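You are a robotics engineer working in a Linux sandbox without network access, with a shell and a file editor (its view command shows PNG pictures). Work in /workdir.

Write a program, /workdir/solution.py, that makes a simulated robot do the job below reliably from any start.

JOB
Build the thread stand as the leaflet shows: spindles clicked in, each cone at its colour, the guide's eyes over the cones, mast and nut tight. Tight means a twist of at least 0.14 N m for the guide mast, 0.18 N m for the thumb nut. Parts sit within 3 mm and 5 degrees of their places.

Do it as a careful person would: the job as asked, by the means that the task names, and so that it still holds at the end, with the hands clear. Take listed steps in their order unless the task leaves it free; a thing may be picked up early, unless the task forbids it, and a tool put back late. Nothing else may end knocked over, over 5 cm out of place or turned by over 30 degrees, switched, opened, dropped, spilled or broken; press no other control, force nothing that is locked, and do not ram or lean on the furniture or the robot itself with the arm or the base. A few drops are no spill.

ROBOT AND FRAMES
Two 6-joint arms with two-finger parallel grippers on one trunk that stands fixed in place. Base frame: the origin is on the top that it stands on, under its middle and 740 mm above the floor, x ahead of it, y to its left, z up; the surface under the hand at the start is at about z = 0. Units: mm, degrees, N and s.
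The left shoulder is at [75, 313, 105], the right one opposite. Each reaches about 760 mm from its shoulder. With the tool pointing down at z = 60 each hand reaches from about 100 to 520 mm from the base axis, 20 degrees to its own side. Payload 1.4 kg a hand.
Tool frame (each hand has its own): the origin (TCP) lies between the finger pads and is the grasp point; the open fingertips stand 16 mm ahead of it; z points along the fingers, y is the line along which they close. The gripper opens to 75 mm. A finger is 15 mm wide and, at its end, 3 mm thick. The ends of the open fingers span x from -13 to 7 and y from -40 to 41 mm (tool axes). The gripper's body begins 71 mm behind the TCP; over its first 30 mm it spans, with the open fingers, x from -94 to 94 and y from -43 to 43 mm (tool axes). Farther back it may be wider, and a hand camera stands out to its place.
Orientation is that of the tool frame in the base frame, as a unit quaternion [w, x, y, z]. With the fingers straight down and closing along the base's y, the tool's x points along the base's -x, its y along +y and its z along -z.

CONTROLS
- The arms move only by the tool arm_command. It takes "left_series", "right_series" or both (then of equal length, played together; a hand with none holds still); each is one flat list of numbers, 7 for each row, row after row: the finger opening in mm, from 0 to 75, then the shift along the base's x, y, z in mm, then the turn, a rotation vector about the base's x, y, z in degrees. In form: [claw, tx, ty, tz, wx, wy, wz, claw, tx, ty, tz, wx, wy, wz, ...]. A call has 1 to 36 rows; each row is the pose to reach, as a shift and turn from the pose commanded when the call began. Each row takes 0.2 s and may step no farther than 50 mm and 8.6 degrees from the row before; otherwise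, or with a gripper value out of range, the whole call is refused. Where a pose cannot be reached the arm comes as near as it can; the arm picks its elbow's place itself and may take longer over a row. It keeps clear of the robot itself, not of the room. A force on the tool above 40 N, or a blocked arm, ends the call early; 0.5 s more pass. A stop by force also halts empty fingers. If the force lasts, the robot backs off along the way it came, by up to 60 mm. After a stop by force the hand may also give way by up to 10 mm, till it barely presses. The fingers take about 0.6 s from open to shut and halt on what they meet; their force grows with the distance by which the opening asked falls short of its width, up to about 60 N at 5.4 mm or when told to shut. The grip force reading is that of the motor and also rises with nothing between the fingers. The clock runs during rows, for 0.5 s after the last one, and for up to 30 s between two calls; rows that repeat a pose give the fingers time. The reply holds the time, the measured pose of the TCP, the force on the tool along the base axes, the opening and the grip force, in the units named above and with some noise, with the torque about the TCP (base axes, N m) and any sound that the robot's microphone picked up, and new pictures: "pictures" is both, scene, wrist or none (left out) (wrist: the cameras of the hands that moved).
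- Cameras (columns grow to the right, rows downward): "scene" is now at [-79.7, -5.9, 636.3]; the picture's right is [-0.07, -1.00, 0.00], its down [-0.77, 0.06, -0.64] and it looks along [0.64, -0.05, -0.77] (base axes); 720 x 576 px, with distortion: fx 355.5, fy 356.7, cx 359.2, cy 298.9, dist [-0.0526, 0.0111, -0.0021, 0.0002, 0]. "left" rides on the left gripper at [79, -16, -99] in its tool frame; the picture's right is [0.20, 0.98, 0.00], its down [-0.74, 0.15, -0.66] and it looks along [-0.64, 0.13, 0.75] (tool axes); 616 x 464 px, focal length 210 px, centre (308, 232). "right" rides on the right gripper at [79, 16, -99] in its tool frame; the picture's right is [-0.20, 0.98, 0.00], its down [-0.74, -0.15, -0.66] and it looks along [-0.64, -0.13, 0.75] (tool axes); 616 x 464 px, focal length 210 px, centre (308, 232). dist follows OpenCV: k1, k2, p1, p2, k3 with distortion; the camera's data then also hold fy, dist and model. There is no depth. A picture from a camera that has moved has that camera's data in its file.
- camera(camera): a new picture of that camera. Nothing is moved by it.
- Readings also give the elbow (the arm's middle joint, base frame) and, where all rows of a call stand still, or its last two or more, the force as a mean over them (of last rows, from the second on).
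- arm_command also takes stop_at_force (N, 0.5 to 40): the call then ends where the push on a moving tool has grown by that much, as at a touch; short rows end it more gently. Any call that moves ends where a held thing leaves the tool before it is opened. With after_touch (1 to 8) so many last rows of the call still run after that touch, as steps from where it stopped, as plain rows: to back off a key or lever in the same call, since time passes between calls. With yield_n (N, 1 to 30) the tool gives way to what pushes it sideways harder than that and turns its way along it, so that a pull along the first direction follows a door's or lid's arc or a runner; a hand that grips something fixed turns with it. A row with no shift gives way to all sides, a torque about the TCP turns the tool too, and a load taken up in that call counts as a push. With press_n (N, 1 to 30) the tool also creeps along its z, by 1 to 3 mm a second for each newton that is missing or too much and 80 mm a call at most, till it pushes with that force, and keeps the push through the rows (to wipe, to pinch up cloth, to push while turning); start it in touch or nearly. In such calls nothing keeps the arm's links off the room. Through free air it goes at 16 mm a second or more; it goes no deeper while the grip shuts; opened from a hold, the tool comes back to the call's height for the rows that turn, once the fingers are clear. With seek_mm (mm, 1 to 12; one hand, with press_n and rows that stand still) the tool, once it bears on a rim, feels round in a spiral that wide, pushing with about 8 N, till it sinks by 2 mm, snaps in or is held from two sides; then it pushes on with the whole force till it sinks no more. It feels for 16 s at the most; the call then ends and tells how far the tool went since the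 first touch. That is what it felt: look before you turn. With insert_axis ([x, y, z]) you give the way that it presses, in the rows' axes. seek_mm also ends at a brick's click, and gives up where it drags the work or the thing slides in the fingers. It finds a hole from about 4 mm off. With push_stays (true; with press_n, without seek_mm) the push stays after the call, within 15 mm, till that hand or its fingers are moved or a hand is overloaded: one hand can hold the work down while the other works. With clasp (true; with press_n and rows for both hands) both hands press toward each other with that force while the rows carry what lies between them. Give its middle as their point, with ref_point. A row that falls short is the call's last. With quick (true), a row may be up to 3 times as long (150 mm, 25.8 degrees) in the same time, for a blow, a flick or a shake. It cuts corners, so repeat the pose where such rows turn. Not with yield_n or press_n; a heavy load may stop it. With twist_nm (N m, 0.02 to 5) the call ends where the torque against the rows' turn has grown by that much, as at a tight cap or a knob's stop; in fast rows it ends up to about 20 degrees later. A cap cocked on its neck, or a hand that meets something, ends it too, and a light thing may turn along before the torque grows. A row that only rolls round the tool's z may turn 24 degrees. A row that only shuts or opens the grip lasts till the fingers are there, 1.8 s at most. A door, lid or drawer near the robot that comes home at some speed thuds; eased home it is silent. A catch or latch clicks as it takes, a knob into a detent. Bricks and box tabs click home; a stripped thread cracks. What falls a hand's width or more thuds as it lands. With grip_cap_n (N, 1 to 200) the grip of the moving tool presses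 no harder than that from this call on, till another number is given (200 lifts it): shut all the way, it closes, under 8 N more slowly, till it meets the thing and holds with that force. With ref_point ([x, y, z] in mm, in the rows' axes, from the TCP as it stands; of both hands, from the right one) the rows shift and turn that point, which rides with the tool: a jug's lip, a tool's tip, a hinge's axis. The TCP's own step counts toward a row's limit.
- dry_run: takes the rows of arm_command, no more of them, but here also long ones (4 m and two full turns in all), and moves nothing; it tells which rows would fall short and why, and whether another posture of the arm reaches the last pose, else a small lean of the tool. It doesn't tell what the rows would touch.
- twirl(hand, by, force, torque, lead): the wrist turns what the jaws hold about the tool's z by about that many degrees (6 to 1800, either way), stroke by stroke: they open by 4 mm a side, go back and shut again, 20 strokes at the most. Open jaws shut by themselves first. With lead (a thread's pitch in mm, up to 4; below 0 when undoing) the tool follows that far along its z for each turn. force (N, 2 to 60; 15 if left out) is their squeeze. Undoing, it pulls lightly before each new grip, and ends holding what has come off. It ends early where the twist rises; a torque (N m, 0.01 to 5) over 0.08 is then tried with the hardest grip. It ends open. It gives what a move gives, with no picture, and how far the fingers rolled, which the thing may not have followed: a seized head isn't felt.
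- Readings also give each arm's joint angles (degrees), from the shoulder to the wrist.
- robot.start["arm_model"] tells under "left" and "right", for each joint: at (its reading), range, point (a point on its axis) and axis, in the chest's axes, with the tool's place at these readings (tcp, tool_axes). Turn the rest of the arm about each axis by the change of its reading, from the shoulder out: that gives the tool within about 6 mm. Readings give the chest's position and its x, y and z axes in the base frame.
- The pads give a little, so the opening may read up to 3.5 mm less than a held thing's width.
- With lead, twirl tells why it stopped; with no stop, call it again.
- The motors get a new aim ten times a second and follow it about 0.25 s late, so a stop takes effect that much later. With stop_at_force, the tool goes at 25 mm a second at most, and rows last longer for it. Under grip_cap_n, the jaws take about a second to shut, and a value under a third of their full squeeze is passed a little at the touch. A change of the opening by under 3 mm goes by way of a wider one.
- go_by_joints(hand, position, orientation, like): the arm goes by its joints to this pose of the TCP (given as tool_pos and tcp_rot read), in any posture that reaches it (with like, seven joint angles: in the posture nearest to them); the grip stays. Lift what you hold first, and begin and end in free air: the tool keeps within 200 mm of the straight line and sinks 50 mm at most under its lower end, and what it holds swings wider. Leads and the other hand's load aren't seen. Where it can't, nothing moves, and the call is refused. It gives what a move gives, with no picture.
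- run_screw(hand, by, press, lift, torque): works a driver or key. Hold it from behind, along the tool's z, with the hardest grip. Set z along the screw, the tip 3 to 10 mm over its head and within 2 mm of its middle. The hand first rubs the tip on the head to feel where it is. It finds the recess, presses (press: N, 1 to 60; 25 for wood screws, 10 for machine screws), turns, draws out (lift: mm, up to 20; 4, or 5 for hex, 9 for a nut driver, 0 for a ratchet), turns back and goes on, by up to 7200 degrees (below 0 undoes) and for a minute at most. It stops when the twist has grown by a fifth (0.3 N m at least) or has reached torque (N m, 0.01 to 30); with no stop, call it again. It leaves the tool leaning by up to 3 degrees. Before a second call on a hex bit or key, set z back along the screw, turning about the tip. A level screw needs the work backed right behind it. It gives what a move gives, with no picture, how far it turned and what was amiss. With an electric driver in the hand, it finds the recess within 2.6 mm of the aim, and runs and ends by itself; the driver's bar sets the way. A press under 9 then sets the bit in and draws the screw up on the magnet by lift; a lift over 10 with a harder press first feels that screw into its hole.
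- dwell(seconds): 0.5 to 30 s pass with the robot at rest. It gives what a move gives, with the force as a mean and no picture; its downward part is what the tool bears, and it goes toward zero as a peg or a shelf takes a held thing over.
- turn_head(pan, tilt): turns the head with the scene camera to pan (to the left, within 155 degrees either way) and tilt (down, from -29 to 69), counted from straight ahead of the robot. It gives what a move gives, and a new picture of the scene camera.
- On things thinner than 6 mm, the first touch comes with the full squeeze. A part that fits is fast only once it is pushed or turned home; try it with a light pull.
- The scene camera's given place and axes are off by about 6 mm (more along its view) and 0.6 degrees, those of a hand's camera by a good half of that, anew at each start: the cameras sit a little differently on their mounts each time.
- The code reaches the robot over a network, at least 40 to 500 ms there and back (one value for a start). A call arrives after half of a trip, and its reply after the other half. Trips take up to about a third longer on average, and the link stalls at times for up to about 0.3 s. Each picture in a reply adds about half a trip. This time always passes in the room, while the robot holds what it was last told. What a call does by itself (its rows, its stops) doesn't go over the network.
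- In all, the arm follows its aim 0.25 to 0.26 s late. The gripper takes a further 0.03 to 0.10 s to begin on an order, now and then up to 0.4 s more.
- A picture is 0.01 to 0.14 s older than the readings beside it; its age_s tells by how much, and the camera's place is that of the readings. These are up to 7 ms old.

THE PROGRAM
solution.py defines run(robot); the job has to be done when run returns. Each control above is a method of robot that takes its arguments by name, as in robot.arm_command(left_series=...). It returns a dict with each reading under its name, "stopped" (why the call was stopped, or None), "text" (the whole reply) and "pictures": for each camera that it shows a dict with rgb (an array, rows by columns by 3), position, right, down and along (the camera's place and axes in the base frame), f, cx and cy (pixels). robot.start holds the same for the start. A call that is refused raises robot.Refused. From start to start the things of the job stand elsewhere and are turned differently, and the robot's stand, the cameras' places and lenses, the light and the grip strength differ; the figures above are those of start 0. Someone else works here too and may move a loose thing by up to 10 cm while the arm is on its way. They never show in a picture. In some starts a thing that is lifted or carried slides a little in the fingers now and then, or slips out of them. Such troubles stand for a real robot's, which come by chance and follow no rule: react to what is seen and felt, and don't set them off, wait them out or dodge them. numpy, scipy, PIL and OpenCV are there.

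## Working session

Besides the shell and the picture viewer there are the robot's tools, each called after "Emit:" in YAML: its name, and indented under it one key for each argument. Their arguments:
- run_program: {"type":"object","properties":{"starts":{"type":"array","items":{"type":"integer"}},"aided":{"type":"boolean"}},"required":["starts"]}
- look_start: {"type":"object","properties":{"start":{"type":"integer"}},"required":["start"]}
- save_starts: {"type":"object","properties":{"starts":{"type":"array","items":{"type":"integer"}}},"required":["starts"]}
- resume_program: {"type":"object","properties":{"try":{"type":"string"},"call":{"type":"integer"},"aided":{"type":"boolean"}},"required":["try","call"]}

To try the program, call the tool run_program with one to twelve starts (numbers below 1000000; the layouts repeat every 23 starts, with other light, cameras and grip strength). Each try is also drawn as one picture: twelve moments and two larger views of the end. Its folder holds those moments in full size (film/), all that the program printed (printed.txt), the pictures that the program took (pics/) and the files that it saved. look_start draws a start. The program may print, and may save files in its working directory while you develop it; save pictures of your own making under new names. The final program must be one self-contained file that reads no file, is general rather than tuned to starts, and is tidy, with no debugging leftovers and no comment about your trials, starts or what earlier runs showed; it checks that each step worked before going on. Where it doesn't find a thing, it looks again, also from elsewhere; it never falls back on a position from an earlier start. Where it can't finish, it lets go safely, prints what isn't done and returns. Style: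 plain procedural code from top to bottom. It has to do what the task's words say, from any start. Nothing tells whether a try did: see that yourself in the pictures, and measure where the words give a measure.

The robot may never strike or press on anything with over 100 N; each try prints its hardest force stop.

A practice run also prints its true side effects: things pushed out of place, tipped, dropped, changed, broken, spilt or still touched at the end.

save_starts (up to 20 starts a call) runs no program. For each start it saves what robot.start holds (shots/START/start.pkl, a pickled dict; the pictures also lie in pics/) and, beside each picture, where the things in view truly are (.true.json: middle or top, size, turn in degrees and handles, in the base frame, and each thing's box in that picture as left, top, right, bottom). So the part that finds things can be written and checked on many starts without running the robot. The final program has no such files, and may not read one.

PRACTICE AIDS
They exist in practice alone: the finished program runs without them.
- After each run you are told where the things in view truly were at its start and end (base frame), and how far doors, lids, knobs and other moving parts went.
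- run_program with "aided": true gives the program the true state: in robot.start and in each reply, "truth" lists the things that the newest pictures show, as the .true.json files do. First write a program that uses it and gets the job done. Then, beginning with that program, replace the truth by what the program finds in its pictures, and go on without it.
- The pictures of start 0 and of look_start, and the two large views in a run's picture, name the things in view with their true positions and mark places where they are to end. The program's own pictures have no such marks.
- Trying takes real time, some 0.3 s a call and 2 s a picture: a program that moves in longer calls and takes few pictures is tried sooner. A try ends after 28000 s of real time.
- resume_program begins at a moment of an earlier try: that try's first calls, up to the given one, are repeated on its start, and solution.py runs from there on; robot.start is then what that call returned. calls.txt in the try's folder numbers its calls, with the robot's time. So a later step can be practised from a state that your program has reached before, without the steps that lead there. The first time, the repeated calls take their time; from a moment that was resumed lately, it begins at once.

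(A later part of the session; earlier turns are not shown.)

View /workdir/runs/027_start240/film.png

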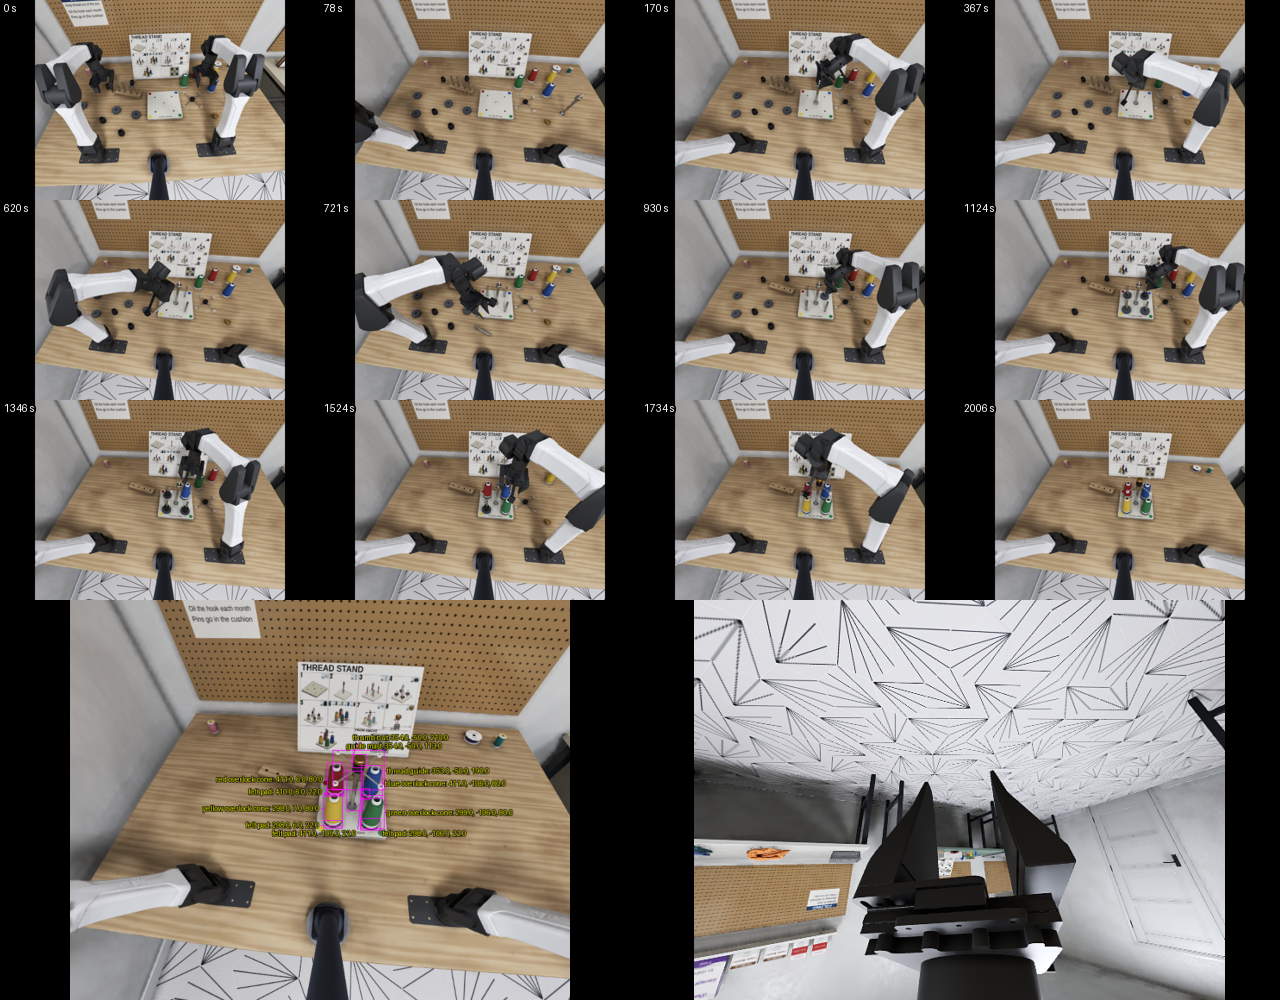

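```bash
cd /workdir/runs; python3 - <<'E'
from PIL import Image, ImageDraw
import glob, numpy as np
ds=sorted(glob.glob('027_*'))
ims=[Image.open(sorted(glob.glob(d+'/film/*.png'))[-1]).convert('RGB') for d in ds]
print([i.size for i in ims])
W,H=ims[0].size
M=Image.new('RGB',(3*560,4*330))
for k,(d,im) in enumerate(zip(ds,ims)):
    c=im.crop((int(W*.11),int(H*.15),int(W*.89),int(H*.72))).resize((560,330),Image.LANCZOS)
    ImageDraw.Draw(c).text((5,5),d,fill=(255,0,0)); M.paste(c,((k%3)*560,(k//3)*330))
M.save('/workdir/v/end027.png')
E
ls 027_start244/film 027_start236/film; ls 027_start244/pics | tail -8
```

```text
[(640, 400), (640, 400), (640, 400), (640, 400), (640, 400), (640, 400), (640, 400), (640, 400), (640, 400), (640, 400), (640, 400)]
027_start236/film:
00_0s.png
01_87s.png
02_151s.png
03_301s.png
04_541s.png
05_740s.png
06_875s.png
07_1053s.png
08_1375s.png
09_1642s.png
10_1823s.png
11_2105s.png

027_start244/film:
00_0s.png
01_52s.png
02_148s.png
03_257s.png
04_473s.png
05_670s.png
06_848s.png
07_969s.png
08_1207s.png
09_1349s.png
10_1724s.png
11_1829s.png
847_right.json
847_right.png
884_right.json
884_right.png
898_right.json
898_right.png
901_right.json
901_right.png
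```

View /workdir/v/end027.png

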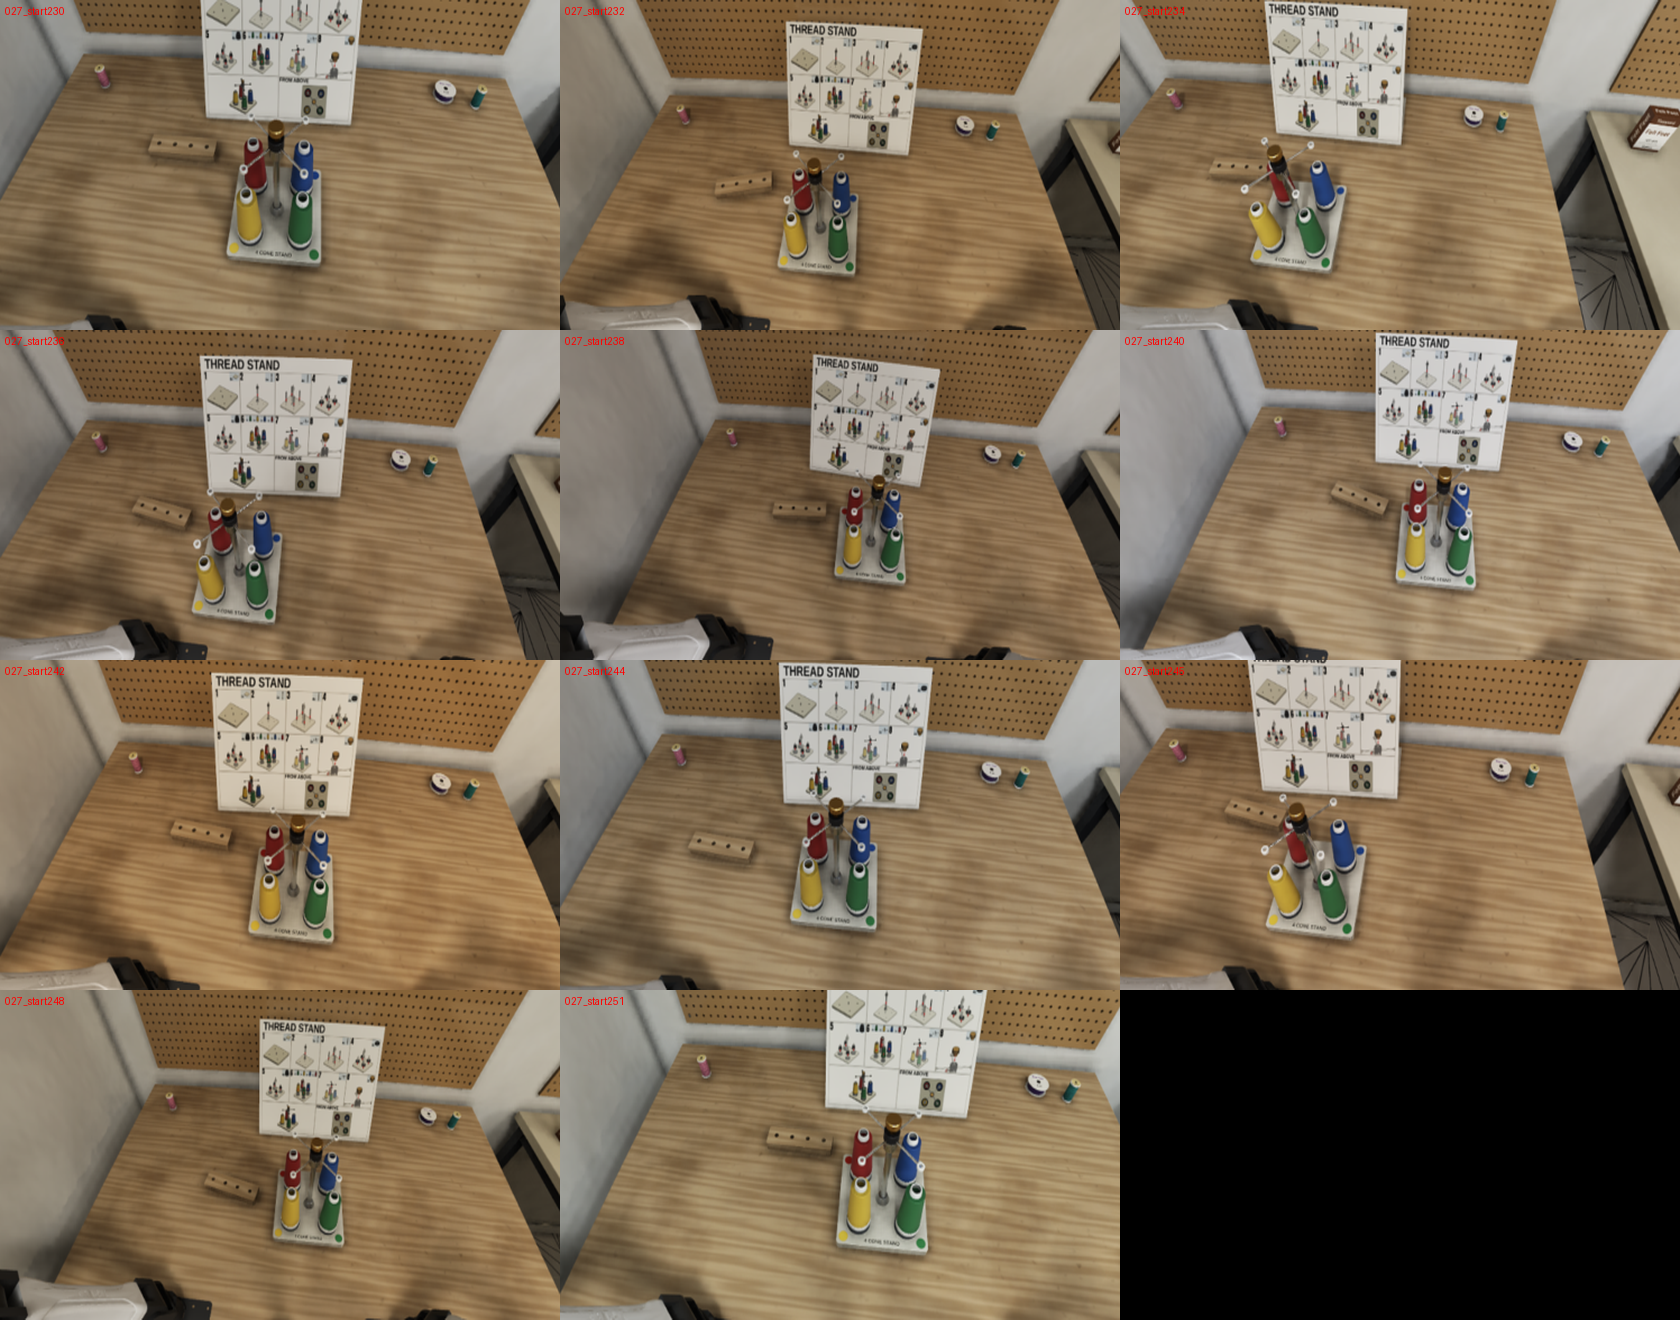

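```bash
cd /workdir; n=$(grep -n "^def click_in" solution.py | cut -d: -f1); sed -n "$((n-130)),\$p" solution.py | head -n 420
```

```text
    if from_rack:
        draw_out(hand, name)
    else:
        shift(hand, raised(tool_pose(hand), GRIPS[PARTS[name]["kind"]]["rise"]), 0.3)
        check_hold(hand)


# ------------------------------------------------------------------ setting down

PLAY = {"mast": 1.4, "spindle": 1.5, "pad": 1.6, "adapter": 1.6, "guide": 1.0, "nut": 1.2, **{colour: 3.5 for colour in COLOURS}}
# Where to feel for a hole, beyond and to the left of where it is seen; a camera tells distance less well than direction.
AIMS = [(0, 0), (1.6, 0), (-1.6, 0), (0.8, 1.1), (0.8, -1.1), (3, 0), (-1, -1.2), (-1, 1.2), (2.2, 1), (2.2, -1), (-3, 0),
        (0, 2.2), (0, -2.2), (4.2, 0)]


def clicked():
    return "snap" in ROBOT["heard"] or "click" in ROBOT["heard"]


def carrying(hand, goal):
    """The tool's pose that brings the held part to a pose."""
    return chain(goal, invert(own_pose(held_by(hand))))


def occupant(kind, seat):
    """The part of this kind that is already on the seat's pin or in its hole, if any."""
    for name, part in PARTS.items():
        started = part["holder"] in SIDE and height_over(name, seat) < seat["entry"] - 2.5
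        if part["kind"] == kind and off_axis(name, seat) < 12 and (started or part["holder"] == "plate"):
            return name
    return None


def bring_over(hand, name, seat):
    """Carries the held part over its seat. Returns the spin that it is to have there."""
    cost, spin = place_cost(hand, PARTS[name]["kind"], invert(own_pose(name)), seat, surroundings(name), 3)
    if cost == np.inf:
        raise Trouble(f"the {PARTS[name]['kind']} is held so that it can't be set in place")
    travel(hand, joints_for(hand, carrying(hand, seat_pose(seat, seat["entry"] + 15, spin))))
    return spin


def mouth_of(seat, spin, stack):
    """The pose in which a part meets its hole, or the tip of the pin that stands among the parts of this stack."""
    place, axes = seat_pose(seat, seat["entry"], spin)
    for foot, pin in (part_pose(name) for name in stack if PARTS[name]["kind"] in ("mast", "spindle")):
        place = foot + pin[:, 2] * (place - foot)[2]
    return place, axes


def try_entry(hand, name, mouth, aim, stack):
    """Pushes the held part gently down at an offset from the mouth of its seat, and tells whether it has gone in."""
    enough, play = 3.7 if name == "nut" else 5.2, PLAY[PART_KINDS[name]]
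    for push in (8, 11) if name == "mast" else (8, 11, 14):
        shift(hand, carrying(hand, raised(chain(aim, mouth), -push)), 0.08, learn=False)
        miss = miss_of(part_pose(name), mouth)
        if miss[2] > enough:
            check_hold(hand, "plate", *stack)
            miss = miss_of(part_pose(name), mouth)
            if miss[2] > enough - 0.8 and norm(miss[:2]) < 3.5 + play:
                return True
        if miss[2] < (3 if norm(miss[:2] + aim[0][:2]) > 1 + play else 1.5):
            break
    return False


def insert(hand, name, seat):
    """Brings the held part to its seat and starts it in the hole or on the pin, feeling about while it stays on the rim."""
    kind, spin = PARTS[name]["kind"], bring_over(hand, name, seat)
    spread = (pose_spread(0.6, 2.5, 1.5, 1.5) if kind == "guide" else pose_spread(2.2, 6, 4, 20) if kind in COLOURS else
              pose_spread(0.9, 3, 2, 10) if kind in ("pad", "adapter") else pose_spread(0.6, 2.5, 1, 10))
    stack = [other for other, part in PARTS.items() if part["holder"] == "plate" and off_axis(other, seat) < 10]
    check_hold(hand, "plate", *stack)
    for ahead, aside in AIMS:
        aim = rot_z(facing(tool_pose(hand))) @ [ahead, aside, 0], np.eye(3)
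        shift(hand, carrying(hand, raised(chain(aim, mouth_of(seat, spin, stack)), 4)), 0.2)
        check_hold(hand, "plate", *stack)
        mouth = mouth_of(seat, spin, stack)
        settle(hand, lambda: part_pose(name), raised(chain(aim, mouth), 3), spread)
        if try_entry(hand, name, mouth, aim, stack) or (kind == "spindle" and clicked()):
            return
        shift(hand, carrying(hand, raised(mouth, 14)), 0.2)
    raise Trouble(f"the {kind} does not go on")


def withdraw(hand, height):
    joints = ARMS[hand]["joints"]
    follow(hand, paced(hand, [lifted(hand, joints, part) for part in np.linspace(0, height, 6)], 0.4))


def let_go(hand, kind):
    """Opens the fingers and draws them up, clear of a part of this kind."""
    set_grip(hand, max(min(ARMS[hand]["width"] + 18, 75), ARMS[hand]["grip"]))
    withdraw(hand, GRIPS[kind]["rise"])


def set_down(hand, name, seat):
    """Sets the held part on the table. A guide stood on its edge to be turned over slides off the fingers as they tip up."""
    kind = PARTS[name]["kind"]
    bring_over(hand, name, seat)
    see_hold(hand)
    shift(hand, carrying(hand, aligned(name, seat, 5)), 0.2)
    settle(hand, lambda: part_pose(name), aligned(name, seat, 5), pose_spread(5, 2, 1.5, 10))
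    shift(hand, carrying(hand, aligned(name, seat, -3)), 0.08, learn=False)
    relax(hand)
    on_edge = kind == "guide" and np.sin(lean(part_pose(name))) > 0.5
    set_part(name, kind, resting(kind, part_pose(name)), pose_spread(4, 0.1, 0.1, 3), pivot=MIDDLE[kind][2])
    if on_edge:
        yaw = facing(tool_pose(hand))
        set_grip(hand, ARMS[hand]["width"] + 10)
        shift(hand, (tool_pose(hand)[0] + rot_z(yaw) @ [-95, 0, -20], tool_axes(yaw, 25 * DEG)), 0.25)
    let_go(hand, kind)
    confirm(hand, name, 220)
    PARTS[name]["unsure"] = on_edge


# ------------------------------------------------------------------ fastening

FIRM_TWIST = 0.42


def press(hand, point, force):
    """Presses straight down at a point for a moment."""
    joints = ARMS[hand]["joints"]
    way = np.linalg.solve(jacobian(hand, joints, point), np.r_[-UP, 0, 0, 0])
    rest, push = joints + leads(hand, joints, way), pushing(hand, joints, point, -force * UP)
    play(hand, [rest + share * push for share in (0.2, 0.4, 0.6, 0.8, 1, 1)])
    relax(hand)


def click_in(hand, name, seat):
    """Presses a spindle, harder and harder, until it is heard to click."""
    shift(hand, carrying(hand, aligned(name, seat, 0)), 0.08, learn=False)
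    for force in (6, 9, 13, 18):
        press(hand, part_pose(name)[0], force)
        if clicked():
            seat["fast"] = True
            hand_over(name, "plate")
            let_go(hand, "spindle")
            return
        check_hold(hand, "plate")
        if height_over(name, seat) > PIN - 4:
            break
    shift(hand, raised(tool_pose(hand), PIN + 2), 0.1, learn=False)
    raise Trouble("the spindle does not click in")


def slide_on(hand, name, seat):
    """Takes a part down its pin, as far as there is room for the hand, and lets it go well centred."""
    shift(hand, carrying(hand, aligned(name, seat, max(seat["stop"] - 2, 3))), 0.17, learn=False)
    if not seat["stop"]:
        check_hold(hand, "plate")
        spread = pose_spread(1.5, 1.5, 2, 0.6) if name == "guide" else pose_spread(0.9, 1.5, 1.5, 10)
        settle(hand, lambda: part_pose(name), aligned(name, seat, 2), spread, 5)
    hand_over(name, "plate")
    let_go(hand, PARTS[name]["kind"])


def twist(hand, point, torque):
    """Twists the gripped part steadily clockwise for a moment. Returns the twist with which it resists."""
    joints = ARMS[hand]["joints"]
    way = np.linalg.solve(jacobian(hand, joints, point), np.r_[0, 0, 0, -UP])
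    rest, push = joints + leads(hand, joints, way), pushing(hand, joints, point, 0 * UP, -torque * UP)
    play(hand, [rest + 0.8 * push] + [rest + push] * 3)
    return ARMS[hand]["torque"][2]


def screw_on(hand, name, seat):
    """Turns a part down its thread, stroke by stroke, until it stands firm against a twist well above the one asked for."""
    kind = PARTS[name]["kind"]
    shift(hand, carrying(hand, aligned(name, seat, max(height_over(name, seat) - 6, 0))), 0.08, learn=False)
    head = GRIPS[kind]["holds"][0]
    if lean(tool_pose(hand)) < 115 * DEG or hold_of(kind, grip_on(hand, name)) != head:
        raise Trouble(f"the {kind} needs another grip to be screwed")
    grip, middle = invert(own_pose(name)), bearing(hand, seat_pose(seat)[0])
    grip = chain((np.zeros(3), rot_z(-facing(grip))), grip)
    set_part(name, kind, raised(seat["pose"], height_over(name, seat)), pose_spread(0.2, 1.5, 0.2, 0), "plate")

    def joints_at(angle):
        return joints_for(hand, chain((part_pose(name)[0], rot_z(angle)), grip))

    def angle_now():
        return middle + wrap(facing(tool_pose(hand)) - middle)

    def arc(end, speed):
        return paced(hand, [joints_at(angle) for angle in np.linspace(angle_now(), end, 30)], speed)

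    def end_of_arc(step):
        angle, world = middle, surroundings(name)
        while abs(angle - middle) < 80 * DEG and joint_margin(joints_at(angle + step)) > 5 * DEG and stance_cost(
                hand, pose_at(hand, joints_at(angle + step)), head[1] + 24, 0, world) < 9:
            angle += step
        return angle

    def tighten():
        set_grip(hand, 0)
        felt = [twist(hand, part_pose(name)[0], 0.5)]
        while felt[-1] < FIRM_TWIST and angle_now() > last and len(felt) < 25 and (len(felt) < 3 or np.mean(felt[-3:]) > 0.14):
            felt.append(twist(hand, part_pose(name)[0], 0.7))
        relax(hand)
        return felt[-1] >= FIRM_TWIST or (len(felt) == 25 and np.mean(felt[-10:]) > 0.75 * FIRM_TWIST)
    first, last, stops = end_of_arc(2 * DEG), end_of_arc(-2 * DEG), 0
    for stroke in range(45):
        shut_on(hand, name, 30)
        place, path = part_pose(name)[0], arc(last, 0.6 if height_over(name, seat) < 1.8 else 0.9)
        commands = [command + pushing(hand, joints, place, -2 * UP) for command, joints in zip(led(hand, path), path)]
        stopped = play(hand, commands + [commands[-1], path[-1] + ARMS[hand]["ease"]], twist_nm=0.25)["stopped"]
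        stops = stops + 1 if stopped else 0
        tight = stopped and tighten()
        set_grip(hand, head[1] + 18)
        doubt(name, about(0 * UP, pose_spread(0, 0.7, 0, 0)))
        if stopped or stroke % 2 == 0:
            look(hand, *(["mast", "guide"] if kind == "nut" else []), name, "plate", reach=0)
        if tight and height_over(name, seat) < 2:
            seat["fast"] = True
            withdraw(hand, GRIPS[kind]["rise"])
            return
        if stops > 5:
            raise Trouble(f"the {kind} jams before it is down")
        follow(hand, arc(first, 1))
    raise Trouble(f"the {kind} does not get tight")


def sits_well(name, seat, limit):
    """Whether a part on the plate is within so many millimetres of its place, and the guide's eyes as well."""
    kind, pose = PARTS[name]["kind"], own_pose(name)
    miss = middle_of(kind, pose) - middle_of(kind, seat["pose"])
    askew = abs(wrap(heading(pose[1]), np.pi / 2)) * norm(HOLES[0]) * (name == "guide")
    return max(norm(miss[:2]), abs(miss[2]) - 0.7, askew) < limit and lean(pose) < 3.5 * DEG


def inspect(name, seat, hand=None, height=0.0):
    """Sees how a part sits at about a height on its pin or in its hole, from more sides where in doubt or where it has much play.

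    Each view votes on whether it is there at all, and so does a hand that has just let go of it.
    """
    kind, votes = PART_KINDS[name], int(hand is not None)
    spread = (pose_spread(3, 3, 12, 12) if height else pose_spread(0.2, 2, 0.4, 0) if kind in ("mast", "spindle", "nut") else
              pose_spread(2 if kind in COLOURS else 0.6, 3, 1, 3))
    set_part(name, kind, raised(spun(seat["pose"], heading(own_pose(name)[1]) if name in PARTS else 0), height), spread, "plate")
    for aside in (0, 40, -40):
        view = (look(hand, "plate", name, reach=220) if hand and not aside else
                look_at(middle_of(kind, seat_pose(seat, height)), aside, 70, "plate", name))
        seen = view and (view["seen"][name] or measure(view, name, 0.6, about(0 * UP, pose_spread(1, seat["entry"] / 3, 4, 12))))
        votes += {True: 1, None: 0, False: -1}[seen]
        if votes > 1 and sits_well(name, seat, 1.8) and kind not in COLOURS:
            return
    if votes < 1 and not seat["fast"]:
        forget(name)


# ------------------------------------------------------------------ the job

STEPS = ("mast", "spindles", "felt pads", "adapters", "cones", "guide", "thumb nut")
GUIDE_SEAT = seat_on("plate", 165 * UP, 26)


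def available(kind):
    """The parts of a kind that are at hand, after a search for any that are missing and a close look at any in doubt."""
    names = [name for name in PART_KINDS if PART_KINDS[name] == kind and PARTS.get(name, {}).get("holder") != "plate"]
    for _ in range(4):
        wanted = set(names + ["rack"] * (kind == "spindle")) & set(missing())
        if wanted or PARTS["plate"]["misses"]:
            survey()
            seek(sorted(wanted))
        unsure = [name for name, part in PARTS.items() if part["unsure"]]
        for name in unsure:
            examine(name)
        if all(name in PARTS for name in unsure):
            break
    return [name for name in names if name in PARTS and not {name, PARTS[name]["holder"]} & set(missing())]


def fetch(kind, seat):
    """Gets a part of this kind into a hand so that it can be set on the seat, if need be by way of handier places."""
    glance()
    for _ in range(6):
        names, plan = available(kind), NO_PLAN
        strays = [name for name in names if name in LOST or fallen(name)]
        for choice in (strays, [name for name in names if name not in strays]):
            if choice and plan is NO_PLAN:
                plan = next_move(choice, seat)
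        if names and plan is NO_PLAN:
            plan = clearing_move(names[0], seat)
        if plan is NO_PLAN:
            for name in strays:
                PARTS[name]["unsure"] = True
            raise Trouble(f"there is no way to get hold of the {kind}" if names else f"no {kind} is to be found")
        pick(plan)
        if plan["seat"] is seat:
            return
        set_down(plan["hand"], plan["name"], plan["seat"])
    raise Trouble(f"the {kind} can't be brought to its place")


def regrasp(name, seat):
    """Takes hold again of a part that is on its seat's pin or in its hole."""
    kind, world = PARTS[name]["kind"], surroundings(name)
    plan = best_pick(name, part_pose(name), endings(kind, dict(seat, entry=0), grips_for(kind), world), world)
    if plan is NO_PLAN:
        raise Trouble(f"there is no way to get hold of the {kind} again")
    grasp(plan)


def put_aside(hand, name):
    """Sets the held part down nearby, in the first posture that the grip on it allows with ease, or else at all."""
    kind, grip, world = PARTS[name]["kind"], invert(own_pose(name)), surroundings(name)
    for limit, lean_deg in itertools.product((20, np.inf), RELEASE_LEANS_DEG[kind] + [lean(part_pose(name)) / DEG]):
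        for stop in stopovers(name, [lean_deg], part_pose(name)[0]):
            if place_cost(hand, kind, grip, stop, world)[0] < limit:
                set_down(hand, name, stop)
                PARTS[name]["unsure"] = name in LOST
                return
    raise Trouble(f"there is no place to set the {kind} down")


def free_hands(kind, seat, keep=False):
    """Lets go of all after a step has gone wrong; only with keep, a part that is still well held stays in its hand."""
    for hand, arm in ARMS.items():
        name = held_by(hand)
        if name:
            set_grip(hand, 0)
        if name and name == occupant(kind, seat):
            hand_over(name, "plate")
        elif name and arm["gap"] < 3:
            forget(name)
        elif name and (not keep or arm["gap"] + 1.5 < 0.7 * arm["width"]):
            put_aside(hand, name)
        if not held_by(hand) and not parked(hand):
            let_go(hand, kind)


def recover(kind, seat, keep):
    """Frees the hands and looks where everything is.

    A part that was lost at its seat may have dropped into place or hang on the pin's tip, and the nut may have turned the guide.
    """
    free_hands(kind, seat, keep)
    if not any(map(held_by, SIDE)):
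        glance()
        name = occupant(kind, seat) or next((name for name, spot in LOST.items() if name not in PARTS and PART_KINDS[name] == kind
                                             and norm((spot - seat_pose(seat)[0])[:2]) < 30), None)
        if name and not PARTS["plate"]["misses"]:
            inspect(name, seat)
            if name not in PARTS and kind not in ("mast", "spindle"):
                inspect(name, seat, height=seat["entry"] - 5)
        if kind == "nut" and not occupant(kind, seat) and not PARTS["plate"]["misses"]:
            inspect("guide", GUIDE_SEAT)
            install("guide", GUIDE_SEAT, slide_on)
        survey()


def install(kind, seat, fasten):
    """Puts a part of this kind in its place unless one sits well there, and tries again after anything that goes wrong."""
    troubles = []
    for attempt in range(12):
        try:
            if attempt - 1 in troubles:
                recover(kind, seat, keep=len(troubles) % 2)
            name = occupant(kind, seat)
            if name and (seat["fast"] or fasten is slide_on) and sits_well(name, seat, min(2 + 0.15 * attempt, 3)):
                return
            if name:
                regrasp(name, seat)
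            elif not any(map(held_by, SIDE)):
                fetch(kind, seat)
                ROBOT["heard"] = ""
            hand = next(filter(held_by, SIDE))
            if not name or (fasten is slide_on and height_over(name, seat) > seat["entry"] - 12):
                name = held_by(hand)
                insert(hand, name, seat)
            fasten(hand, name, seat)
            inspect(name, seat, hand)
        except Trouble as trouble:
            print(f"Trying again, as {trouble}.")
            troubles.append(attempt)
    persist(free_hands, kind, seat)
    raise Trouble(f"the {kind} could not be put in its place")


def persist(action, *arguments):
    """Does something, and begins it anew a few times if it goes wrong."""
    for _ in range(3):
        try:
            return action(*arguments)
        except Trouble as trouble:
            print(f"Trying again, as {trouble}.")
    return action(*arguments)


def leaflet():
    """For each of STEPS, the kinds of its parts with their seats, and the way to fasten them."""
    return [([("mast", seat_on("plate", 0 * UP, 13))], screw_on),
            ([("spindle", seat_on("plate", hole - PIN * UP, PIN)) for hole in HOLES], click_in),
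            ([("pad", seat_on("plate", hole, 95, 32)) for hole in HOLES], slide_on),
            ([("adapter", seat_on("plate", hole + 10 * UP, 85, 22)) for hole in HOLES], slide_on),
            ([(colour, seat_on("plate", hole + 10 * UP, 85)) for colour, hole in zip(PARTS["plate"]["colours"], HOLES)], slide_on),
            ([("guide", GUIDE_SEAT)], slide_on),
            ([("nut", seat_on("plate", 181 * UP, 10))], screw_on)]


def run(robot):
    start_belief()
    start_arms(robot)
    undone = list(STEPS)
    try:
        for hand in SIDE:
            persist(park_high, hand)
        persist(survey)
        for hand in SIDE:
            persist(calibrate, hand)
        persist(seek, [name for name in missing() if name not in PARTS])
        for seats, fasten in leaflet():
            for kind, seat in hardest_first(seats) + seats:
                install(kind, seat, fasten)
            print(f"Done: {undone.pop(0)}.")
    except Trouble as trouble:
        print(f"Stopped, as {trouble}. Not done: {', '.join(undone)}.")
    try:
        for hand in SIDE:
```

```bash
cd /workdir/runs; for d in 027_*; do echo $d $(stat -c %y $d/pics/* | sort | sed -n '1p;$p' | cut -c12-19) $(stat -c %y $d/film.png | cut -c12-19); done; md5sum /workdir/solution.py 027_start230/solution.py
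```

```text
027_start230 00:00:00 00:00:00 00:00:00
027_start232 00:00:00 00:00:00 00:00:00
027_start234 00:00:00 00:00:00 00:00:00
027_start236 00:00:00 00:00:00 00:00:00
027_start238 00:00:00 00:00:00 00:00:00
027_start240 00:00:00 00:00:00 00:00:00
027_start242 00:00:00 00:00:00 00:00:00
027_start244 00:00:00 00:00:00 00:00:00
027_start245 00:00:00 00:00:00 00:00:00
027_start248 00:00:00 00:00:00 00:00:00
027_start251 00:00:00 00:00:00 00:00:00
54b6b311cb41e6251984cdbe87d434ee  /workdir/solution.py
54b6b311cb41e6251984cdbe87d434ee  027_start230/solution.py
```

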